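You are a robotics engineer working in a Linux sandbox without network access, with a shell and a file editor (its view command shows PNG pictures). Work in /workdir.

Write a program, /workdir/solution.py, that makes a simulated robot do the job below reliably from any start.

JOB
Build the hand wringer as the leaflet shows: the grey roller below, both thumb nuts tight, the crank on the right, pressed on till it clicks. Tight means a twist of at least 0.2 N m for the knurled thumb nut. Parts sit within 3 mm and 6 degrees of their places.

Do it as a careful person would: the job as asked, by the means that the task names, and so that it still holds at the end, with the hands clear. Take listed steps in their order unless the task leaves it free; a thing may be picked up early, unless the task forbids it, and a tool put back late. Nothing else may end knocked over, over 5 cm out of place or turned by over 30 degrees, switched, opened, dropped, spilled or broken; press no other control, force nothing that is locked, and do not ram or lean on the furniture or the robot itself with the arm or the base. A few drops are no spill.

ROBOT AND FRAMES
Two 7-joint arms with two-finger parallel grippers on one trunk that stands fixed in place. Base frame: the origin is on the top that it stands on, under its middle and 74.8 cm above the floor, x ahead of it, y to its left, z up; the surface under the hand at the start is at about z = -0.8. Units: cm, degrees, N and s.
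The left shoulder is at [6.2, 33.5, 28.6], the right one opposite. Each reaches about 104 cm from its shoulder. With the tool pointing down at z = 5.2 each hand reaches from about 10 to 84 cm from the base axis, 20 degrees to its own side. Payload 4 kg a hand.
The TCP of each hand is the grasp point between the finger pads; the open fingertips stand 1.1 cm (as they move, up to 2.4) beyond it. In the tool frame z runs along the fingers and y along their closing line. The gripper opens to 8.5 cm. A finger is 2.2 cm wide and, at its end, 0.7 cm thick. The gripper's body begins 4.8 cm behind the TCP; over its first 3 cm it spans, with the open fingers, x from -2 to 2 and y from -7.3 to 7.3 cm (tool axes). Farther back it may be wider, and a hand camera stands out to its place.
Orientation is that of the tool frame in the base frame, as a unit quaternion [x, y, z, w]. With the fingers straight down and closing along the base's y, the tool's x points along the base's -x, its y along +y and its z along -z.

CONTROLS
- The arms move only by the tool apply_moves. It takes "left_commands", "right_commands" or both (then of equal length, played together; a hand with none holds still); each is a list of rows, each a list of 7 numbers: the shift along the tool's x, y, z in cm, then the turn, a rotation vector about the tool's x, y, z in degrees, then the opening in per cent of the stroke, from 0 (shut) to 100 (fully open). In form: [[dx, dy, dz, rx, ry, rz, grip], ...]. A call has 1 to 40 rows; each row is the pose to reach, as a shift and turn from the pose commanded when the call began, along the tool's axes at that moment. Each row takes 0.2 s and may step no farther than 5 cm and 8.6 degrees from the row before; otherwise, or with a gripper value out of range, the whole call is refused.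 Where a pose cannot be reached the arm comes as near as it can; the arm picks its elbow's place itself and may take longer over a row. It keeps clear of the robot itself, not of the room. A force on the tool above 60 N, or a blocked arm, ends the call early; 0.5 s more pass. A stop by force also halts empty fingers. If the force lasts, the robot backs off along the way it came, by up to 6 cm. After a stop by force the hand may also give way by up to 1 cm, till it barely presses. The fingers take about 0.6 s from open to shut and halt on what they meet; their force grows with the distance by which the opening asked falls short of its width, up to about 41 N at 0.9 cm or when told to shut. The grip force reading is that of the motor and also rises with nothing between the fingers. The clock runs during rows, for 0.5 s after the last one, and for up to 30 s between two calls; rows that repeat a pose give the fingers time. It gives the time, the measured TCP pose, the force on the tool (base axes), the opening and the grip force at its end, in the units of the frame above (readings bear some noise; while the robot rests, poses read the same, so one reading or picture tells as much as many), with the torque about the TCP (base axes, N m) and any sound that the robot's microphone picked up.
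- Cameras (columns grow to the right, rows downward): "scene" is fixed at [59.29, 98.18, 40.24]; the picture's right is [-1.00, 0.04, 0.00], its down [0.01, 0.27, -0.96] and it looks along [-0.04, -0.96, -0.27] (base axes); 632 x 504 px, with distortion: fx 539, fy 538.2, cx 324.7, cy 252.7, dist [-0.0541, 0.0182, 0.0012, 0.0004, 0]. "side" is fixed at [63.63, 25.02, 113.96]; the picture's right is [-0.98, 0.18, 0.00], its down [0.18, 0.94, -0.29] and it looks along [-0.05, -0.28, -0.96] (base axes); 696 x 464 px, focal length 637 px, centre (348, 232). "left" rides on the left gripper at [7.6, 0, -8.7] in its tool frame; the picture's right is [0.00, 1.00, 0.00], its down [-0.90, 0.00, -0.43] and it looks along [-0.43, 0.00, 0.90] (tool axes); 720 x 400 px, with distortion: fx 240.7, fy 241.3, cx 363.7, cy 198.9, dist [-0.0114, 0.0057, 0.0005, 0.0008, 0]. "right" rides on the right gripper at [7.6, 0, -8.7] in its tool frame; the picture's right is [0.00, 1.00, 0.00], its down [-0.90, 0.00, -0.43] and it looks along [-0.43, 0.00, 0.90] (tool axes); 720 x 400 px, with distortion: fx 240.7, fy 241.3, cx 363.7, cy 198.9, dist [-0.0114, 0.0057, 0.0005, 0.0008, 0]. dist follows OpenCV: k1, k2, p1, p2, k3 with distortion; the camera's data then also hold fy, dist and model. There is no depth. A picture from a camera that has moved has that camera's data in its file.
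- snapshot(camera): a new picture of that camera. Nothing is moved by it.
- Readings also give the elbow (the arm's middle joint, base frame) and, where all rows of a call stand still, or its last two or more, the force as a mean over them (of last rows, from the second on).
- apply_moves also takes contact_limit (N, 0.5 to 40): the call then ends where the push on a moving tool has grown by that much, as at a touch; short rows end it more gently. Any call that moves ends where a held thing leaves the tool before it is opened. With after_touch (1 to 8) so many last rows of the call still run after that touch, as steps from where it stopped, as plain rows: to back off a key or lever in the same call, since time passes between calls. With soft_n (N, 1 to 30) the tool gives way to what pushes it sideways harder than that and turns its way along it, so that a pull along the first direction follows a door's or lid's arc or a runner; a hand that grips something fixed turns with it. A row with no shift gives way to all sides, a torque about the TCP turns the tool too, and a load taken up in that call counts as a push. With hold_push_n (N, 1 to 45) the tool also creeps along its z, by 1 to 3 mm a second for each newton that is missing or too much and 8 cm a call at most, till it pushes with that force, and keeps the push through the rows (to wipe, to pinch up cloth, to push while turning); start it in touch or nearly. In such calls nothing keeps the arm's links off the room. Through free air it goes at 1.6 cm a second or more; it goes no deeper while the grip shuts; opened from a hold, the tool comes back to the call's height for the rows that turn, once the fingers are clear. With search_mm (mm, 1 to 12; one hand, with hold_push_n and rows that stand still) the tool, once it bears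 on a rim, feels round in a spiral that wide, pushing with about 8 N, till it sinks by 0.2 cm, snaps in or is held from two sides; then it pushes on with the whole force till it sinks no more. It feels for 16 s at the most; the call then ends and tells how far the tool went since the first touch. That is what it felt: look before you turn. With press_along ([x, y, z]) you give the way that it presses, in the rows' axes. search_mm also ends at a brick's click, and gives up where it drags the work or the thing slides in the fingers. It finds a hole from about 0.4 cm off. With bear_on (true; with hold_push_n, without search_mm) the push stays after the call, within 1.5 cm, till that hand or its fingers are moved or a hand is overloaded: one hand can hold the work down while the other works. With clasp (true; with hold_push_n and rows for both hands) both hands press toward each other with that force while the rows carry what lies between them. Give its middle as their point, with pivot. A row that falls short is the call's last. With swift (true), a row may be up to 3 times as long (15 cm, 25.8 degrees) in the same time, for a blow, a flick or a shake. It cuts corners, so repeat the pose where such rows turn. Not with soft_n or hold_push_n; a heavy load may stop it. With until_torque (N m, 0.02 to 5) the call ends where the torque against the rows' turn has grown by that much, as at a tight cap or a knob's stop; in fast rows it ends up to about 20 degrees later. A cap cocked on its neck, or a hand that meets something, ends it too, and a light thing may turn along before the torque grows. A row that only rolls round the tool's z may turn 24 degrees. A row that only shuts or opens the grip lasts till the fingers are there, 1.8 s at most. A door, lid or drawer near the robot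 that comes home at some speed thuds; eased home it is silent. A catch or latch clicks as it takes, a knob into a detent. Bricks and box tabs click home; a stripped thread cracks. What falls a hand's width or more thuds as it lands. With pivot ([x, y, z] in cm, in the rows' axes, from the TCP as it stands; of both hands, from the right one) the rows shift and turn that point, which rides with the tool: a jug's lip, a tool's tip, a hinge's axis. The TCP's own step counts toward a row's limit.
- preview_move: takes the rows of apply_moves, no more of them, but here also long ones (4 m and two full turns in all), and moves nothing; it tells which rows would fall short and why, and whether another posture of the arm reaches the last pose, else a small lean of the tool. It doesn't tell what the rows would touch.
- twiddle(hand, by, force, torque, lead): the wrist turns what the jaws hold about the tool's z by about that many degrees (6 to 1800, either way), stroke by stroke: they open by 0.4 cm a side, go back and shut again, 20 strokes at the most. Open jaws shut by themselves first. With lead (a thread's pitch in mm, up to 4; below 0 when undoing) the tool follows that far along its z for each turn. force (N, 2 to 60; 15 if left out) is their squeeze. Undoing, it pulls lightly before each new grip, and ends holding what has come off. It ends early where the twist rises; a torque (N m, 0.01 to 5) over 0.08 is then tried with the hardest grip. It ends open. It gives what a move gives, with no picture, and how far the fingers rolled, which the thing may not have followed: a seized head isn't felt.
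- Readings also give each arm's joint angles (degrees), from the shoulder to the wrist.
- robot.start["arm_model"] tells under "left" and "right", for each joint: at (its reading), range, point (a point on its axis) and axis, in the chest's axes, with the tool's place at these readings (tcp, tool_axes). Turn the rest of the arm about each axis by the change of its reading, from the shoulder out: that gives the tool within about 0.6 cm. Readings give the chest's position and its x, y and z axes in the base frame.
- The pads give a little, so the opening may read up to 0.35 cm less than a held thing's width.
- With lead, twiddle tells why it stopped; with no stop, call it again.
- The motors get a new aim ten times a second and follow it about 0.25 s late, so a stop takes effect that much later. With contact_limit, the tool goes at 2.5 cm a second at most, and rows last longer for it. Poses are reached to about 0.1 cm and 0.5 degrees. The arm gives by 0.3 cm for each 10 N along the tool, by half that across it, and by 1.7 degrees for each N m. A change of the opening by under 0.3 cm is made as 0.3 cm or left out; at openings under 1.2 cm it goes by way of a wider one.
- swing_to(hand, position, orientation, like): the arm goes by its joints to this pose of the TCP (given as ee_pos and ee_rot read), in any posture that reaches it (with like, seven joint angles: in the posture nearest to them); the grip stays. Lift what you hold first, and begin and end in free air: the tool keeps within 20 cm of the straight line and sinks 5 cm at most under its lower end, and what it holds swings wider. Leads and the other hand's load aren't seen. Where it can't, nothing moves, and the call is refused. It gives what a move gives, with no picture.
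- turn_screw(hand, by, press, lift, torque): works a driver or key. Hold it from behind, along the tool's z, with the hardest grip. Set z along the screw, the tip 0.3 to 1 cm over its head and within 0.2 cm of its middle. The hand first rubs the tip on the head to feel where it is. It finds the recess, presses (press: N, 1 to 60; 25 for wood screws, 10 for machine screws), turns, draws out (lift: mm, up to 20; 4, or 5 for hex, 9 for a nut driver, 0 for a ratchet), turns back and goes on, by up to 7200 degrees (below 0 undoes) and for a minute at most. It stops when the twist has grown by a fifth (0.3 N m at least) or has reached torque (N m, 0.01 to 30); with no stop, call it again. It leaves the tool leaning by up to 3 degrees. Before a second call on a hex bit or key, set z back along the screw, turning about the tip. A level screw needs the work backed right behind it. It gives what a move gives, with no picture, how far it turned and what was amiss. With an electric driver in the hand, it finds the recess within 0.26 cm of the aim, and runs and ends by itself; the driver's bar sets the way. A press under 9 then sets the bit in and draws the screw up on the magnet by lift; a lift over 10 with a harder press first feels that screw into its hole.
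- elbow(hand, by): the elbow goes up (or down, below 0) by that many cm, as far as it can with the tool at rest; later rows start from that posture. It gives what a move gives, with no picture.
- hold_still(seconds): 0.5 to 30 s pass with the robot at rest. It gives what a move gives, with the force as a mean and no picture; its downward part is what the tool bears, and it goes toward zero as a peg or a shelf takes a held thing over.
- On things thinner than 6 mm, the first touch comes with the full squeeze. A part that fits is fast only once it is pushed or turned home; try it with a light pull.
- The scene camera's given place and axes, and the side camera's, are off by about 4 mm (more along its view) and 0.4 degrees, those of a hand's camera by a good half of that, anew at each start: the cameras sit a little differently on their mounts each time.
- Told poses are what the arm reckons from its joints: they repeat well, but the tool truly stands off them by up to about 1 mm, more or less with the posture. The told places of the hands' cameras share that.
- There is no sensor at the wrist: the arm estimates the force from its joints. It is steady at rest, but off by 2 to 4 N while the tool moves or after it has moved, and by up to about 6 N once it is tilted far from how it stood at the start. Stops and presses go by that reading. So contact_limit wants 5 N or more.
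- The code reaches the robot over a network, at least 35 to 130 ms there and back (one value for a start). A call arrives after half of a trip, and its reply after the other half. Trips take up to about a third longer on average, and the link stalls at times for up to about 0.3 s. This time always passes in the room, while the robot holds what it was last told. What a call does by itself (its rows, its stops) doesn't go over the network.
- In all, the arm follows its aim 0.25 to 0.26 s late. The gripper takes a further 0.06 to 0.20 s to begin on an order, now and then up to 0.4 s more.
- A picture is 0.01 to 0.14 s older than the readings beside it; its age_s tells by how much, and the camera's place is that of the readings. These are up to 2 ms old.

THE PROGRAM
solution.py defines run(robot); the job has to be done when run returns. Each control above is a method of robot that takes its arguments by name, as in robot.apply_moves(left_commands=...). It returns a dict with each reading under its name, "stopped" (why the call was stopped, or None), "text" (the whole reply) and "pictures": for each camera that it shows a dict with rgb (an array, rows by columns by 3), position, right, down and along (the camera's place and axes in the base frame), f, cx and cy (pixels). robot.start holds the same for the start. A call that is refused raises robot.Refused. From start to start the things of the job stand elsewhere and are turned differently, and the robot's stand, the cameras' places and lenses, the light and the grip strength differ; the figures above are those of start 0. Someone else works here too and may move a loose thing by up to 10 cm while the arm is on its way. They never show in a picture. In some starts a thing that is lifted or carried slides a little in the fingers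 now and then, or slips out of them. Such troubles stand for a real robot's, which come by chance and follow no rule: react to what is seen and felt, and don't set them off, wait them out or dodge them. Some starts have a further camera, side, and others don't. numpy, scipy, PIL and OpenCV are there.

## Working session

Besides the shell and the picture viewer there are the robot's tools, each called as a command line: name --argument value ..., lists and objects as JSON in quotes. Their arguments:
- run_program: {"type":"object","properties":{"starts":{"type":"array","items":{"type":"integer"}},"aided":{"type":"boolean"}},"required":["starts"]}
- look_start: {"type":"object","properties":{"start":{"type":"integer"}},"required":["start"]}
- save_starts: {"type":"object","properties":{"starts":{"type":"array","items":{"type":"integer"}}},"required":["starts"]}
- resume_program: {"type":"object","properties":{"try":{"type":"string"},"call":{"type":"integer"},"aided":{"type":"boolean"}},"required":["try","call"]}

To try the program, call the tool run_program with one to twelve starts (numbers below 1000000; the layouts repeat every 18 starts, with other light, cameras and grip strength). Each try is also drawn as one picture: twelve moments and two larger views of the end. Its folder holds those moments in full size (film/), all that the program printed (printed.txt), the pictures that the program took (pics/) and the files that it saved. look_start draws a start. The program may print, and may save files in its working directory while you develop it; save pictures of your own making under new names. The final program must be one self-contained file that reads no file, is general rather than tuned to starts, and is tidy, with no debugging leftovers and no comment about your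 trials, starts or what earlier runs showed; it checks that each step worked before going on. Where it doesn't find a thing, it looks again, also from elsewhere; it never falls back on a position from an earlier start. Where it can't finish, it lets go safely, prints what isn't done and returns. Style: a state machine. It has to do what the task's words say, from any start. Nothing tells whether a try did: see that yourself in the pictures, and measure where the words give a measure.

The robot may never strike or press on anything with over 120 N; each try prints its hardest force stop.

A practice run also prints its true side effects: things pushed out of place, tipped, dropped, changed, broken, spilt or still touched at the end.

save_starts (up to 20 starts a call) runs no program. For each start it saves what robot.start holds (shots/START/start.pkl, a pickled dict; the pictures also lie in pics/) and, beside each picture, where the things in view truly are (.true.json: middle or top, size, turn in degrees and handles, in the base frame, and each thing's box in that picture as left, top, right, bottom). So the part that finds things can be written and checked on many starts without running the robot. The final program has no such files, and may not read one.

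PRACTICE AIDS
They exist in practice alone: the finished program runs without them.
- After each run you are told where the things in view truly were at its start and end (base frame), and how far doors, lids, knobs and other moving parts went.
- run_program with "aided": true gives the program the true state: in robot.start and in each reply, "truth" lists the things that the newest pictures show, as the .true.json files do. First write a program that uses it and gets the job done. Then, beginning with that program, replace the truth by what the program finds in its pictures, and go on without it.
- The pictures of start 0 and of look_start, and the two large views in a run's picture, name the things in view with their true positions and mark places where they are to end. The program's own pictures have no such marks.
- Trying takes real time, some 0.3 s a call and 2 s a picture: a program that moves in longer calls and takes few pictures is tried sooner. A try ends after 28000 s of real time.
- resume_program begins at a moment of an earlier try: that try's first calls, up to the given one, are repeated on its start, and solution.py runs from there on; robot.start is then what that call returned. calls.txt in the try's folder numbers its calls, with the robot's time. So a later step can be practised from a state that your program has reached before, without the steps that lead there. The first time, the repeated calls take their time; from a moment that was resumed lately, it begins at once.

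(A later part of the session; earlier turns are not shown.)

```bash
cd /workdir && cat src/00_head.py src/10_kin.py
```

```text
"""Builds the hand wringer with two arms.

Lengths are in cm, angles in degrees, forces in N. A pose is a 4 x 4 matrix. The wringer frame's own
axes are: x to the right (seen from FRONT), y to the back, z up from the board.
"""
import itertools

import cv2
import numpy as np
from scipy import ndimage
from scipy.spatial import ConvexHull
from scipy.spatial.transform import Rotation

HANDS = ("left", "right")


class Setback(Exception):
    """A step did not work; the state machine looks again and tries anew."""


# ---------------------------------------------------------------- geometry

def pose(rotation=None, position=(0, 0, 0)):
    matrix = np.eye(4)
    if rotation is not None:
        matrix[:3, :3] = rotation
    matrix[:3, 3] = position
    return matrix


def shift(x=0.0, y=0.0, z=0.0):
    return pose(None, (x, y, z))


def turn(axis, degrees):
    i, j = {"x": (1, 2), "y": (2, 0), "z": (0, 1)}[axis]
    c, s = np.cos(np.radians(degrees)), np.sin(np.radians(degrees))
    matrix = np.eye(4)
    matrix[i, i], matrix[i, j], matrix[j, i], matrix[j, j] = c, -s, s, c
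    return matrix


def nudge(step):
    """The pose made of a shift and a rotation vector in radians."""
    return pose(cv2.Rodrigues(np.array(step[3:], float))[0], step[:3])


def inverse(matrix):
    return np.linalg.inv(matrix)


def carry(matrix, points):
    return np.asarray(points, float) @ matrix[:3, :3].T + matrix[:3, 3]


def unit(vectors):
    vectors = np.asarray(vectors, float)
    return vectors / np.maximum(np.linalg.norm(vectors, axis=-1, keepdims=True), 1e-12)


def rotation_vector(matrix):
    return Rotation.from_matrix(matrix[..., :3, :3]).as_rotvec()


def apart(a, b):
    """Distance and angle between two poses."""
    cosine = (np.trace(a[:3, :3].T @ b[:3, :3]) - 1) / 2
    return np.linalg.norm(a[:3, 3] - b[:3, 3]), np.degrees(np.arccos(np.clip(cosine, -1, 1)))


def lean(matrix):
    """Angle between a pose's z axis and the vertical."""
    return np.degrees(np.arccos(np.clip(matrix[2, 2], -1, 1)))


def line(start, ends, step=4.5, swivel=8.0):
    """Poses along straight lines from start through each of ends."""
    poses = []
    for end in ends:
        distance, angle = apart(start, end)
        count = int(max(1, np.ceil(distance / step), np.ceil(angle / swivel)))
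        spin = rotation_vector(inverse(start) @ end)
        for share in np.arange(1, count + 1) / count:
            between = start @ nudge([0, 0, 0, *(spin * share)])
            between[:3, 3] = start[:3, 3] + share * (end[:3, 3] - start[:3, 3])
            poses.append(between)
        start = end
    return poses


# ---------------------------------------------------------------- arm and gripper models

FULL_OPENING = 8.5


def fingertip(opening):
    """How far the fingertips stand beyond the TCP; they swing on parallel links."""
    return np.sqrt(5.75 ** 2 - (3.7 - (FULL_OPENING - opening) / 2) ** 2) - 3.3


def hand_spheres(opening):
    """Spheres (x, y, z, radius) in the tool frame that cover fingers, palm, camera and wrist."""
    half, tip = opening / 2, fingertip(opening)
    crank = np.radians(39 - 46 * opening / FULL_OPENING)
    knuckle = np.array([3.06 + 3.17 * np.cos(crank), -8.4 + 3.17 * np.sin(crank)])
    heel = np.array([half + 2.4, tip - 5.2])
    quarter = [(x, half + radius, tip - back, radius) for x in (0.25, 0.75)
               for back, radius in ((0.33, 0.36), (0.9, 0.38), (1.5, 0.42), (2.2, 0.48), (3.0, 0.55))]
    quarter += [(0.8, half + 1.0, tip - 4.5, 1.0), (1.1, half / 2 + 1.0, tip - 6.8, 0.9), (1.8, 2.0, -8.6, 2.2)]
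    quarter += [(0.6, *(heel + share * (knuckle - heel)), 0.95) for share in (0, 0.33, 0.67, 1)]
    spheres = [(sx * x, sy * y, z, r) for x, y, z, r in quarter for sx in (-1, 1) for sy in (-1, 1)]
    spheres += [(x, y, z, 1.9) for x, z in ((7.2, -10.4), (9.1, -9.5)) for y in (-1.0, 1.0)]
    spheres += [(0, 0, z, 4.7) for z in (-13, -17, -22, -27)]
    spheres += [(5.6, y, -15.8, 2.8) for y in (-3, 0, 3)] + [(4.5, 0, -19, 3.0), (0, 0, -31, 6.0)]
    return np.array(spheres)


class Kinematics:
    """One seven-joint arm: shoulder, elbow and wrist, with the joints' axes along z and y by turns."""

    def __init__(self, model, chest):
        self.limits = np.array(model["range"], float)
        self.points, self.axes = np.zeros((7, 3)), np.zeros((7, 3))
        moved = chest
        for i, (point, axis, at) in enumerate(zip(model["point"], model["axis"], model["at"])):
            self.points[i], self.axes[i] = carry(moved, point), moved[:3, :3] @ unit(axis)
            back = nudge([0, 0, 0, *(unit(axis) * np.radians(-at))])
            moved = moved @ shift(*point) @ back @ inverse(shift(*point))
        self.home = moved @ pose(Rotation.from_matrix(np.array(model["tool_axes"]).T).as_matrix(), model["tcp"])
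        self.skews = np.cross(np.eye(3), self.axes[:, None, :])
        self.signs = np.sign(self.axes.sum(axis=1))
        self.shoulder = np.array([*self.points[0, :2], self.points[1, 2]])
        self.upper, self.fore, self.hand = np.diff([*self.points[[1, 3, 5], 2], self.home[2, 3]])

    def forward(self, joints):
        """Tool poses, and the joints' points and axes, for rows of joint angles."""
        angles = np.radians(np.atleast_2d(joints))[:, :, None, None]
        links = np.zeros((len(angles), 7, 4, 4))
        links[..., :3, :3] = np.eye(3) + np.sin(angles) * self.skews + (1 - np.cos(angles)) * (self.skews @ self.skews)
        links[..., :3, 3] = self.points - (links[..., :3, :3] @ self.points[..., None])[..., 0]
        links[..., 3, 3] = 1
        for i in range(1, 7):
            links[:, i] = links[:, i - 1] @ links[:, i]
        points = (links[..., :3, :3] @ self.points[..., None])[..., 0] + links[..., :3, 3]
        return links[:, 6] @ self.home, points, (links[..., :3, :3] @ self.axes[..., None])[..., 0]

    def slack(self, joints):
        """Degrees left to the nearest joint end; a nearly straight elbow counts as an end."""
        room = np.minimum(joints - self.limits[:, 0], self.limits[:, 1] - joints).min(axis=-1)
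        return np.minimum(room, (joints[..., 3] - 12) / 1.5)

    def postures(self, tools, swivels=(0, -25, 25, -50, 50)):
        """Near-exact joint angles (tool, posture, joint) and each posture's awkwardness."""
        tools = np.reshape(tools, (-1, 4, 4))
        reach = tools[:, :3, 3] - self.hand * tools[:, :3, 2] - self.shoulder
        length = np.minimum(np.linalg.norm(reach, axis=1), self.upper + self.fore - 1e-3)[:, None, None]
        along = unit(reach)[:, None]
        side = unit(np.cross([0, 0, 1], along))
        swivel = np.radians(swivels)[None, :, None]
        out = np.cos(swivel) * np.cross(along, side) + np.sin(swivel) * side
        cosine = np.clip((length ** 2 + self.upper ** 2 - self.fore ** 2) / (2 * length * self.upper), -1, 1)
        upper = cosine * along + np.sqrt(1 - cosine ** 2) * out
        fore = unit(length * along - self.upper * upper)
        hinge = np.cross(out, along)
        bend = np.arccos(np.clip((upper * fore).sum(-1, keepdims=True), -1, 1))
        upper_axes, fore_axes = (np.stack([np.cross(hinge, z), hinge, z], axis=-1) for z in (upper, fore))
        wrist_axes = np.swapaxes(fore_axes, -1, -2) @ (tools[:, :3, :3] @ self.home[:3, :3].T)[:, None]
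        found, awkward = [], []
        for shoulder_way, wrist_way in itertools.product((1, -1), repeat=2):
            found.append(np.concatenate([self._zyz(upper_axes, shoulder_way), bend,
                                         self._zyz(wrist_axes, wrist_way)], axis=-1))
            rolled = np.degrees(np.abs(found[-1][..., [2, 4]]))
            awkward.append(np.abs(swivels) / 25 + np.maximum(rolled - 90, 0).sum(-1) / 20)
        return np.degrees(np.concatenate(found, axis=1)) * self.signs, np.concatenate(awkward, axis=1)

    @staticmethod
    def _zyz(axes, way):
        return np.stack([np.arctan2(way * axes[..., 1, 2], way * axes[..., 0, 2]),
                         way * np.arccos(np.clip(axes[..., 2, 2], -1, 1)),
                         np.arctan2(way * axes[..., 2, 1], -way * axes[..., 2, 0])], axis=-1)

    def strain(self, tools):
        """A cost for each tool pose: near 0 where it is easily reached, infinite where it is not."""
        joints, awkward = self.postures(tools)
        slack = self.slack(joints)
        return np.where(slack > 3, awkward + np.maximum(15 - slack, 0) / 4, np.inf).min(axis=1)

    def follow(self, joints, tools):
        """The postures that the arm takes along a row of tool poses, or None where it would fall short."""
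        joints, taken = np.array(joints, float), []
        for tool in tools:
            for _ in range(10):
                (now,), (points,), (axes,) = self.forward(joints)
                twist = tool[:3, :3] @ now[:3, :3].T
                error = np.r_[(tool[:3, 3] - now[:3, 3]) / 100, (twist - twist.T)[[2, 0, 1], [1, 2, 0]] / 2]
                if np.abs(error).max() < 1e-3:
                    break
                jacobian = np.vstack([np.cross(axes, now[:3, 3] - points).T / 100, axes.T])
                step = np.degrees(jacobian.T @ np.linalg.solve(jacobian @ jacobian.T + 1e-5 * np.eye(6), error))
                joints = joints + step * min(1.0, 8 / np.abs(step).max())
            else:
                return None
            taken.append(joints)
        taken = np.array(taken)
        return taken if (self.slack(taken) > min(0.5, self.slack(taken[0]) - 0.1)).all() else None

    def spheres(self, joints, on_tool):
        """Centres (posture, sphere, xyz) and radii of spheres over the links and what rides on the tool."""
        tools, points, _ = self.forward(joints)
        links = [points[:, a] + share * (points[:, b] - points[:, a])
                 for a, b in ((1, 3), (3, 5)) for share in (0.2, 0.4, 0.6, 0.8, 1.0)]
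        centres = on_tool[:, :3] @ np.swapaxes(tools[:, :3, :3], 1, 2) + tools[:, None, :3, 3]
        return np.concatenate([centres, np.stack(links, axis=1)], axis=1), np.r_[on_tool[:, 3], [5.5] * len(links)]


class Obstacles:
    """Boxes, each a pose and half sizes, and spheres that a moving arm has to keep clear of."""

    def __init__(self, boxes, spheres=()):
        self.boxes = [(inverse(place), np.asarray(half, float), 0.0) for place, half in boxes]
        self.boxes += [(shift(-x, -y, -z), np.zeros(3), radius) for x, y, z, radius in spheres]

    def clearance(self, centres, radii, enough=6.0):
        """The least gap, up to enough, for each set of spheres."""
        least = np.full(len(centres), enough)
        middles = centres.mean(axis=1)
        spread = (np.linalg.norm(centres - middles[:, None], axis=-1) + radii).max(axis=1)
        for into, half, rounding in self.boxes:
            near = np.flatnonzero(self._gap(carry(into, middles), half) - rounding - spread < least)
            if len(near):
                gaps = self._gap(carry(into, centres[near].reshape(-1, 3)), half).reshape(len(near), -1)
                least[near] = np.minimum(least[near], (gaps - radii).min(axis=1) - rounding)
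        return least

    def tool_clearance(self, tools, spheres, enough=6.0):
        tools = np.reshape(tools, (-1, 4, 4))
        centres = spheres[:, :3] @ np.swapaxes(tools[:, :3, :3], 1, 2) + tools[:, None, :3, 3]
        return self.clearance(centres, spheres[:, 3], enough)

    @staticmethod
    def _gap(points, half):
        x, y, z = (np.abs(points) - half).T
        outside = np.sqrt(np.maximum(x, 0) ** 2 + np.maximum(y, 0) ** 2 + np.maximum(z, 0) ** 2)
        return outside + np.minimum(np.maximum(np.maximum(x, y), z), 0)
```

```bash
cd /workdir && cat src/20_shapes.py src/25_parts.py
```

```text
# ---------------------------------------------------------------- shapes

def box(xs, ys, zs):
    """Corners of a box; a single number stands for a span from minus to plus that."""
    return np.array(list(itertools.product(*[(-s, s) if np.isscalar(s) else s for s in (xs, ys, zs)])), float)


def lathe(axis, profile, at=(0, 0, 0), sides=24):
    """Corners of a turned solid; the profile lists (place along the axis, radius)."""
    angles = np.arange(sides) * 2 * np.pi / sides
    rings = [np.c_[r * np.cos(angles), r * np.sin(angles), np.full(sides, along)] for along, r in profile]
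    return np.roll(np.vstack(rings), {"z": 0, "x": 1}[axis], axis=1) + at


def mirrored(corners, axes):
    flips = itertools.product(*[(1, -1) if axis in axes else (1,) for axis in "xyz"])
    return [np.vstack(corners) * flip for flip in flips]


class Shape:
    """A rigid thing as a union of convex solids, with sample points along its edges and over its faces."""

    def __init__(self, painted, holes=(), spacing=0.25):
        self.paints = [paint for paint, solids in painted.items() for _ in solids]
        self.solids = [solid for solids in painted.values() for solid in solids]
        self.corners = np.vstack(self.solids)
        self.low, self.high = self.corners.min(axis=0), self.corners.max(axis=0)
        self.middle, self.radius = (self.low + self.high) / 2, np.linalg.norm(self.high - self.low) / 2
        hulls = [ConvexHull(solid) for solid in self.solids]
        planes = [np.unique(hull.equations.round(5), axis=0) for hull in hulls]
        self.planes = np.vstack(planes).astype(np.float32)
        self.first_plane = np.cumsum([0] + [len(p) for p in planes[:-1]])
        self.mass_centre = np.average([s.mean(axis=0) for s in self.solids], 0, [h.volume for h in hulls])
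        samples = [(*sample, [index] * 3) for index, hull in enumerate(hulls) for sample in self._edges(hull, spacing)]
        samples = np.array(samples)
        points, _, normal_a, normal_b, _ = np.swapaxes(samples, 0, 1)
        buried = [self.contains(points + 0.02 * a - 0.01 * unit(b - (a * b).sum(1)[:, None] * a))
                  for a, b in ((normal_a, normal_b), (normal_b, normal_a))]
        samples = list(samples[~(buried[0] | buried[1])])
        for ring, normal in holes:
            samples += [(p, unit(np.cross(normal, p - ring.mean(axis=0))), normal, normal, [-1] * 3) for p in ring]
        self.points, self.tangents, self.normal_a, self.normal_b, owner = np.swapaxes(np.array(samples), 0, 1)
        self.owner = owner[:, 0].astype(int)
        self.sharp = ((self.normal_a * self.normal_b).sum(1) < 0.5) | (self.owner < 0)

    @staticmethod
    def _edges(hull, spacing):
        for face, neighbours in enumerate(hull.neighbors):
            for corner, other in enumerate(neighbours):
                normal_a, normal_b = hull.equations[[face, other], :3]
                if other > face and normal_a @ normal_b < 0.9999:
                    a, b = hull.points[np.delete(hull.simplices[face], corner)]
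                    count = max(1, round(np.linalg.norm(b - a) / spacing))
                    for share in (np.arange(count) + 0.5) / count:
                        yield a + share * (b - a), unit(b - a), normal_a, normal_b

    def depths(self, points):
        """How far each point lies outside each solid's planes."""
        return np.maximum.reduceat(points @ self.planes[:, :3].T + self.planes[:, 3], self.first_plane, axis=1)

    def contains(self, points):
        return self.depths(points).min(axis=1) < 0

    def entry(self, eye, points):
        """Where rays from the eye through the points enter the shape (1 is at the point), and in which solid."""
        rays = (points - eye).astype(np.float32)
        first, solid = np.full(len(rays), np.inf), np.zeros(len(rays), int)
        aside = (self.middle - eye) @ (self.middle - eye) - (unit(rays) @ (self.middle - eye)) ** 2
        near = np.flatnonzero(aside < self.radius ** 2)
        if len(near):
            rate = self.planes[:, :3] @ rays[near].T
            rate[rate == 0] = 1e-9
            meet = -(self.planes @ np.float32([*eye, 1]))[:, None] / rate
            enter, leave = np.where(rate < 0, meet, 0), np.where(rate > 0, meet, np.inf)
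            spans = list(zip(self.first_plane, [*self.first_plane[1:], None]))
            enter = np.array([enter[a:b].max(axis=0) for a, b in spans])
            enter[enter >= np.array([leave[a:b].min(axis=0) for a, b in spans])] = np.inf
            first[near], solid[near] = enter.min(axis=0), enter.argmin(axis=0)
        return first, solid

    def hides(self, eye, points):
        return self.entry(eye, points)[0] < 1 - 0.03 / np.linalg.norm(points - eye, axis=1)

    def edges_seen(self, eye):
        """Indices of the edge samples that show from the eye, and which of them lie on a solid's outline."""
        rays = eye - self.points
        front_a, front_b = (rays * self.normal_a).sum(1) > 0, (rays * self.normal_b).sum(1) > 0
        seen = np.flatnonzero((front_a != front_b) | (front_a & self.sharp))
        seen = seen[~self.hides(eye, self.points[seen] + 0.01 * (self.normal_a[seen] + self.normal_b[seen]))]
        return seen, (front_a != front_b)[seen]


# ---------------------------------------------------------------- the wringer

POST_X, STUD_Y, POST_TOP, STUD_TOP = 9.5, 1.95, 13.9, 15.6
BOARD_HALF, BOARD_THICKNESS = np.array([37.0, 16.0]), 0.9
FRAME_ON_BOARD = shift(0, 4, 0)
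UP = np.array([0, 0, 1.0])


def roller_shape(paint, right_end):
    return Shape({paint: [lathe("x", [(-7.8, 1.8), (-7.6, 2), (7.6, 2), (7.8, 1.8)], sides=32)],
                  "steel": [lathe("x", [(-8.2, 0.9), (8.2, 0.9)], sides=16),
                            lathe("x", [(-10.72, 0.6), (right_end, 0.6)], sides=16)]}, spacing=0.4)


SHAPES = {
    "board": Shape({"board": [box(*BOARD_HALF, (-BOARD_THICKNESS, 0))]}, spacing=1.5),
    "leaflet": Shape({"white": [np.vstack([box(21.1, (-9.5, -9.3), (0,)), box(21.1, (5.5, 5.7), (26.4,))])]},
                     spacing=1.2),
    "frame": Shape({"green": [box(11, 6, (0.15, 0.93))]
                    + mirrored([box((8.8, 10.2), (1.26, 2.65), (0.9, POST_TOP))], "xy")
                    + mirrored([box((8.8, 10.2), 1.3, (0.9, 2.2))], "x")
                    + mirrored([box((9.14, 9.86), (2.6, 5.5), (0.9,)), box((9.14, 9.86), (2.6,), (9.4,))], "xy"),
                    "steel": [lathe("z", [(POST_TOP - 0.02, 0.28), (STUD_TOP, 0.28)], (s * POST_X, -s * STUD_Y, 0), 12)
                              for s in (-1, 1)]}, spacing=0.35),
    "liner": Shape({"white": mirrored([box((0.75, 1.15), (0.63, 1.7), (0.35, 7.85)), box((0.86, 1.15), (0.63, 1.7), (0,)),
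                                       box((0.75, 1.05), (0.7, 1.7), (8.2,))], "xy")
                    + mirrored([box(0.8, (0.63, 1.2), (0.35, 7.85)), box(0.8, (0.7, 1.2), (8.2,)),
                                box(0.9, (0.63, 1.08), (0,))], "y")
                    + [box(1.15, 0.65, (0, 1.2))]}, spacing=0.3),
    "block": Shape({"gold": [box(0.69, 0.58, (0, 1.9)), box(0.77, 1.2, (1.87, 3.08)),
                             lathe("z", [(3.0, 0.475), (4.85, 0.475), (5, 0.41)], sides=16)]
                    + mirrored([box((0.75, 1.15), 1.7, (2.12, 2.83)), box((0.86, 1.15), 1.7, (1.87,)),
                                box((0.75, 1.05), 1.7, (3.08,))], "x")}, spacing=0.18),
    "spring": Shape({"coil": [lathe("z", [(0.05, 0.86), (2.15, 0.86)], sides=32)]}, spacing=0.15,
                    holes=[(lathe("z", [(z, 0.58)]), way * UP) for z, way in ((0.05, -1), (2.15, 1))]),
    "nut": Shape({"gold": [lathe("z", [(0.5, 1.26), (1.68, 1.26)], sides=48), lathe("z", [(0, 0.7), (0.52, 0.7)])]},
                 holes=[(lathe("z", [(1.68, 0.33)], sides=16), UP), (lathe("z", [(0, 0.38)], sides=16), -UP)],
                 spacing=0.16),
    "bar": Shape({"green": [box(8.42, 1.0, (0, 0.78)), box(5.2, 0.79, (0.76, 2.32))]
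                  + mirrored([box((8.4, 10.6), 2.8, (0, 0.78))], "x")}, spacing=0.3,
                 holes=[(lathe("z", [(z, 0.35)], (s * POST_X, -s * STUD_Y, 0)), way * UP)
                        for s in (-1, 1) for z, way in ((0, -1), (0.78, 1))]),
    "grey roller": roller_shape("slate", 10.72),
    "yellow roller": roller_shape("gold", 12.75),
    "crank": Shape({"red": [lathe("x", [(0, 1.2), (2.28, 1.2)], sides=32),
                            np.vstack([box((0, 0.8), 0.8, (-0.5,)), lathe("x", [(0, 0.8), (0.8, 0.8)], (0, 0, -5.6), 12)])],
                    "wood": [lathe("x", [(0.78, 0.6), (4.0, 0.88), (5.75, 0.78)], (0, 0, -5.6), 16)]},
                   holes=[(lathe("x", [(0, 0.63)]), np.array([-1.0, 0, 0]))], spacing=0.2),
    "holder": Shape({"wood": mirrored([box(1.3, (0.6, 1.45), (0, 2.1))], "y")}),
}
```

```bash
cd /workdir && cat src/30_view.py src/50_arms.py dev/core.py dev/survey_test.py
```

```text
# ---------------------------------------------------------------- pictures

def sample(image, pixels):
    """Interpolated values of an image at an array of (column, row) places."""
    flat = np.float32(pixels).reshape(-1, 2)
    padded = np.pad(flat, ((0, 256 - len(flat) % 256), (0, 0))).reshape(-1, 256, 2)
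    values = cv2.remap(image, padded, None, cv2.INTER_LINEAR, borderMode=cv2.BORDER_REPLICATE)
    return values.reshape(-1, *image.shape[2:])[:len(flat)].reshape(*np.shape(pixels)[:-1], *image.shape[2:])


class Lens:
    """Projection of one picture; its pose is the camera's told place times the mount's correction."""

    def __init__(self, picture, correction):
        axes = Rotation.from_matrix(np.array([picture[k] for k in ("right", "down", "along")]).T).as_matrix()
        self.told = pose(axes, picture["position"])
        self.pose = self.told @ correction
        self.focal = np.array([picture["f"], picture.get("fy", picture["f"])])
        self.centre = np.array([picture["cx"], picture["cy"]]) - 0.5
        self.distortion = picture.get("dist", np.zeros(5))
        self.size = np.array(picture["rgb"].shape[1::-1])

    def project(self, points):
        local = carry(inverse(self.pose), points)
        depth = np.maximum(local[..., 2], 1e-3)
        x, y = np.clip(local[..., 0] / depth, -2.5, 2.5), np.clip(local[..., 1] / depth, -2.5, 2.5)
        k1, k2, p1, p2, k3 = self.distortion
        r2 = x * x + y * y
        swell = 1 + r2 * (k1 + r2 * (k2 + r2 * k3))
        return np.stack([x * swell + 2 * p1 * x * y + p2 * (r2 + 2 * x * x),
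                         y * swell + 2 * p2 * x * y + p1 * (r2 + 2 * y * y)], axis=-1) * self.focal + self.centre

    def within(self, pixels, margin=3):
        return ((pixels > margin) & (pixels < self.size - 1 - margin)).all(axis=-1)


def ramp(values, low, high):
    return np.clip((values - low) / (high - low), 0, 1)


def finger_solids(opening):
    """Convex solids in the tool frame that cover what a hand's camera sees of its own gripper."""
    half, tip = opening / 2, fingertip(opening)
    solids = ([box(1.1, (half, half + 0.7), (tip - 3.8, tip - 0.3)), box(0.8, (half, half + 0.7), (tip,))],
              [box(0.85, (half + 0.5, half + 1.35), (tip - 4.5, tip - 0.6))],
              [box(1.35, (half, half + 1.7), (tip - 6, tip - 3.8)), box(1.35, (half + 3.3,), (tip - 6, tip - 4.5))],
              [box(1.95, (half - 0.1, half + 1.4), (tip - 5.2,)), box(1.95, (0.5, 2.2), (-8,))],
              [box(1.3, (half + 1.5, half + 3.3), (tip - 5,)), box(1.3, (4.5, 7.4), (-8,))])
    return [s for solid in solids for s in mirrored(solid, "y")] + [box(3.2, 3.0, (-8, -6.9))]


class View(Lens):
    """A picture with its colour classes, its edges, and the pixels that the robot itself does not cover."""

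    BINS = 8

    def __init__(self, camera, picture, correction, gains):
        super().__init__(picture, correction)
        self.camera = camera
        self.raw = picture["rgb"]
        self.clear = np.ones(self.raw.shape[:2], np.uint8)
        self.tool = self.opening = None
        self.balance(gains)

    def balance(self, gains):
        self.image = cv2.GaussianBlur(np.float32(self.raw) * np.float32(gains), (0, 0), 0.7)
        self._paints, self._edges = {}, {}

    def mask_gripper(self, tool, opening):
        self.tool, self.opening = tool, opening
        for solid in finger_solids(opening):
            outline = cv2.convexHull(np.int32(self.project(carry(tool, solid)).round()))
            cv2.fillConvexPoly(self.clear, outline, 0)
            cv2.polylines(self.clear, [outline], True, 0, 4)

    def mask_spheres(self, centres, radii):
        depths = carry(inverse(self.pose), centres)[:, 2]
        for pixel, depth, radius in zip(self.project(centres), depths, radii):
            if depth > radius:
                cv2.circle(self.clear, np.int32(pixel).tolist(), int(self.focal[0] * radius / depth) + 2, 0, -1)

    def shows(self, pixels):
        return self.within(pixels) & (self.look_up(self.clear, pixels) > 0)

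    def look_up(self, chart, pixels, *more):
        columns, rows = (np.clip((pixels[..., i] + 0.5).astype(np.int32), 0, self.size[i] - 1) for i in (0, 1))
        return chart[(rows, columns, *more)]

    def paint(self, name):
        """For each pixel, how much it looks like that material, from 0 to 1."""
        if name not in self._paints:
            self._paints[name] = np.float32(self._classify(name))
        return self._paints[name]

    def _classify(self, name):
        return 0

    def edges(self, slack):
        """Edge strength from 0 to 1 for each of BINS directions, spread over slack pixels."""
        if slack not in self._edges:
            dx, dy = (cv2.Sobel(self.image, -1, *order, scale=1 / 8) for order in ((1, 0), (0, 1)))
            xx, xy, yy = (cv2.GaussianBlur(cv2.transform(a * b, np.ones((1, 3))), (0, 0), 0.7)
                          for a, b in ((dx, dx), (dx, dy), (dy, dy)))
            layers = []
            for angle in np.arange(self.BINS) * 2 * np.pi / self.BINS:
                along = np.sqrt(np.maximum(float(np.cos(angle)) * (xx - yy) + float(2 * np.sin(angle)) * xy, 0))
                strength = along / (along + 5) * along ** 2 / (xx + yy + 3)
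                layers.append(cv2.GaussianBlur(strength, (0, 0), slack) if slack else strength)
            self._edges[slack] = np.stack(layers, axis=-1).astype(np.float16)
        return self._edges[slack]


# ---------------------------------------------------------------- moving the arms

DOWN = turn("y", 180)


def other(hand):
    return HANDS[1 - HANDS.index(hand)]


class Arms:
    """The robot's two arms and its cameras: readings, straight moves and planned travel."""

    MARGIN = 1.5

    def __init__(self, robot):
        self.robot, self.reading = robot, robot.start
        chest = pose(np.array(robot.start["chest axes"]).T, robot.start["chest position"])
        self.kinematics = {hand: Kinematics(robot.start["arm_model"][hand], chest) for hand in HANDS}
        self.asked = {hand: FULL_OPENING for hand in HANDS}
        self.corrections = {camera: np.eye(4) for camera in (*HANDS, "scene", "side")}
        self.gains = {camera: np.ones(3) for camera in self.corrections}
        self.random = np.random.default_rng(0)

    def tool(self, hand):
        return pose(Rotation.from_quat(self.reading[f"{hand}_ee_rot"]).as_matrix(), self.reading[f"{hand}_ee_pos"])

    def joints(self, hand):
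        return np.array(self.reading[f"{hand}_joint angles"])

    def opening(self, hand):
        return self.reading[f"{hand}_opening"]

    def force(self, hand):
        return np.array(self.reading[f"{hand}_force"])

    def body(self, hand):
        """A few large spheres (x, y, z, radius) over an arm as it stands."""
        coarse = np.array([(0, -3.5, -2, 4.5), (0, 3.5, -2, 4.5), (0, 0, -8, 7.5), (5, 0, -13, 7), (0, 0, -23, 5.5)])
        (centres,), radii = self.kinematics[hand].spheres(self.joints(hand), coarse)
        return np.c_[centres, radii]

    def view(self, camera, picture=None):
        picture = picture or self.robot.snapshot(camera=camera)["pictures"][camera]
        view = View(camera, picture, self.corrections[camera], self.gains[camera])
        for hand in HANDS:
            if hand == camera:
                view.mask_gripper(self.tool(hand), self.opening(hand))
            else:
                (centres,), radii = self.kinematics[hand].spheres(self.joints(hand), hand_spheres(self.opening(hand)))
                view.mask_spheres(centres, radii)
        return view

    def call(self, control, **arguments):
        """Runs one of the robot's controls; returns why it stopped early, if it did."""
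        try:
            self.reading = getattr(self.robot, control)(**arguments)
        except self.robot.Refused as refusal:
            raise Setback(f"{control} was refused: {refusal}") from refusal
        return self.reading["stopped"]

    def play(self, hand, tools, opening=None, **options):
        """Plays one row for each tool pose; returns why that stopped early, if it did."""
        if opening is not None:
            self.asked[hand] = float(np.clip(opening, 0, FULL_OPENING))
        for first in range(0, len(tools), 40):
            steps = inverse(tools[first - 1] if first else self.tool(hand)) @ np.array(tools[first:first + 40])
            rows = np.c_[steps[:, :3, 3], np.degrees(rotation_vector(steps)),
                         np.full(len(steps), 100 * self.asked[hand] / FULL_OPENING)]
            stopped = self.call("apply_moves", **{f"{hand}_commands": rows.round(4).tolist()}, **options)
            if stopped:
                return stopped
        return None

    def move(self, hand, *ends, step=4.5, **options):
        return self.play(hand, line(self.tool(hand), ends, step), **options)

    def set_fingers(self, hand, opening):
        return self.play(hand, [self.tool(hand)], opening)

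    def travel(self, hand, goal, obstacles, on_tool, then=(), opening=None):
        """Takes the tool to the goal round the obstacles, in a posture that can go on through the poses of then."""
        tools, postures = self._route(hand, goal, obstacles, on_tool, line(goal, then, 2.0))
        if tools is None:
            if opening is not None:
                self.set_fingers(hand, opening)
            for joints, tool in zip(postures, self.kinematics[hand].forward(postures)[0]):
                if self.call("swing_to", hand=hand, position=tool[:3, 3].tolist(), like=joints.tolist(),
                             orientation=Rotation.from_matrix(tool[:3, :3]).as_quat().tolist()):
                    raise Setback(f"the {hand} arm was stopped: {self.reading['stopped']}")
            tools = line(self.tool(hand), [goal])
        stopped = self.play(hand, tools, opening)
        distance, angle = apart(self.tool(hand), goal)
        if stopped or distance > 0.8 or angle > 3:
            raise Setback(f"the {hand} arm fell short by {distance:.1f} cm: {stopped or 'out of reach'}")

    def _route(self, hand, goal, obstacles, on_tool, then):
        """Tool poses to play as rows or, where rows would end in a poor posture, postures to swing through."""
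        kinematics, start = self.kinematics[hand], self.joints(hand)
        (ends,), (awkward,) = kinematics.postures(goal)
        slack = kinematics.slack(ends)
        costs = awkward + np.abs(ends - start).max(axis=1) / 120 + np.maximum(15 - slack, 0) / 4
        swing = None
        for index in [i for i in np.argsort(costs) if slack[i] > 0][:6]:
            onward = kinematics.follow(ends[index], [goal, *then])
            if onward is None or obstacles.clearance(*kinematics.spheres(onward, on_tool[:0])).min() < 0.5:
                continue
            for corners in self._detours(kinematics, start, onward[0]):
                path = np.vstack([np.linspace(a, b, int(np.abs(b - a).max()) + 2) for a, b in zip(corners, corners[1:])])
                if not self._is_clear(kinematics, path, obstacles, on_tool):
                    continue
                tools = self._rows(self.tool(hand), kinematics.forward(path)[0], goal)
                taken = kinematics.follow(start, tools + then)
                if taken is not None and obstacles.clearance(*kinematics.spheres(taken, on_tool[:0])).min() > 0.5:
                    return tools, None
                swing = corners[1:] if swing is None else swing
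                break
        if swing is None:
            raise Setback(f"there is no clear way for the {hand} arm")
        return None, np.array(swing)

    def _detours(self, kinematics, start, end):
        """Rows of postures from start to end: straight, then over ever greater heights, then by random ways."""
        yield [start, end]
        for height in (14, 21, 28, 35, 42):
            raised = [self._raised(kinematics, joints, height) for joints in (start, end)]
            yield [start, *raised, end]
        for _ in range(60):
            height = self.random.uniform(15, 40)
            raised = [self._raised(kinematics, joints, height) for joints in (start, end)]
            middle = np.mean(raised, axis=0) + self.random.normal(0, [25, 20, 15, 20, 15, 20, 40])
            if kinematics.slack(middle) > 5:
                yield [start, raised[0], middle, raised[1], end]

    @staticmethod
    def _raised(kinematics, joints, height):
        """The posture with the tool lifted to a height, drawn in toward the shoulder as far as that needs."""
        tool = kinematics.forward(joints)[0][0]
        lift = height - tool[2, 3]
        inward = unit((kinematics.shoulder - tool[:3, 3]) * [1, 1, 0])
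        for pull in (0, 0.25, 0.5, 1.0) if lift > 0 else ():
            taken = kinematics.follow(joints, line(tool, [shift(*(lift * (UP + pull * inward))) @ tool], 8))
            if taken is not None and kinematics.slack(taken[-1]) > 3:
                return taken[-1]
        return joints

    def _is_clear(self, kinematics, path, obstacles, on_tool):
        """The margin may shrink toward the ends of the path, where the hand is meant to be near things."""
        centres, radii = kinematics.spheres(path, on_tool)
        gaps = obstacles.clearance(centres, radii, self.MARGIN + 0.2)
        wanted = [gaps[end] - 0.15 + 0.15 * np.linalg.norm(centres[:, 0] - centres[end, 0], axis=1) for end in (0, -1)]
        return (gaps >= np.minimum(np.minimum(*wanted), self.MARGIN)).all()

    @staticmethod
    def _rows(start, tools, goal):
        """Thins a dense path out to the longest steps that a row allows."""
        kept = [start]
        for tool, following in zip(tools, [*tools[1:], goal]):
            distance, angle = apart(kept[-1], following)
            if distance > 4.8 or angle > 8.4:
                kept.append(tool)
        return line(start, [*kept[1:], goal], 4.9, 8.5)

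import glob
for _f in sorted(glob.glob('/workdir/src/*.py')): exec(compile(open(_f).read(),_f,'exec'))
np.set_printoptions(precision=2,suppress=True,linewidth=170)
import sys; sys.path.insert(0,'/workdir/dev')
from core import *
import pickle,time
def run(robot):
    A=Arms(robot);tr=robot.start['truth'];g=lambda n:[t for t in tr if t['name']==n][0]
    t=g('wringer board');B=shift(*t['centre'][:2],t['foot_top_z'][0]+.9)@turn('z',t['yaw']);t=g('hand wringer leaflet')
    boxes=[(B@shift(0,4,8),(11,6,8)),(B,(50,25,9)),(shift(*t['centre'])@turn('z',t['yaw']),(21,8,13.3)),(shift(0,0,50),(5,4,50))]
    grid=carry(B,[(x,y,1) for x in range(-50,45,4) for y in range(-20,24,4)]);need=np.ones(len(grid));log=[]
    for hand in HANDS:
        k=A.kinematics[hand];v=A.view(hand,robot.start['pictures'][hand]);C=inverse(v.tool)@v.pose
        cand=np.array([B@shift(x,y,z)@turn('z',yaw)@DOWN@turn('y',tilt) for x in range(-40,41,10) for y in (-14,-4,6) for z in (19,26) for yaw in range(0,360,45) for tilt in (0,18)])
        st=k.strain(cand);O=Obstacles(boxes,A.body(other(hand)) if hand=='right' else ());ok=(st<1.5);ok[ok]&=O.tool_clearance(cand[ok],hand_spheres(8.5))>2;cand=cand[ok];st=st[ok]
        gain=[]
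        for T in cand:
            P=carry(v.tool@inverse(T),grid);gain.append(v.shows(v.project(P))*np.minimum(1,(32/np.linalg.norm(P-v.pose[:3,3],axis=1))**2))
        gain=np.array(gain);J=k.postures(cand)[0][:,0]
        if hand=='left':
            o=other(hand);A.travel(o,shift(30,-44,34)@turn('z',-110)@DOWN,Obstacles(boxes,A.body(hand)),hand_spheres(8.5));O=Obstacles(boxes,A.body(o))
        for n in range(4):
            i=((gain@need)/need.sum()-0.02*st-np.abs(J-A.joints(hand)).max(1)/2500).argmax();t0=time.time()
            try: A.travel(hand,cand[i],O,hand_spheres(8.5))
            except Setback as e: print(e)
            need*=1-0.6*gain[i];st[np.linalg.norm(cand[:,:3,3]-cand[i,:3,3],axis=1)<12]+=10
            r=robot.snapshot(camera=hand);log.append((hand,r['pictures'][hand],{a:b for a,b in A.reading.items() if a!='pictures'},r['truth']))
        if hand=='left': A.travel(hand,shift(30,44,34)@turn('z',110)@DOWN,O,hand_spheres(8.5))
    pickle.dump((robot.start,log),open('survey.pkl','wb'))
```

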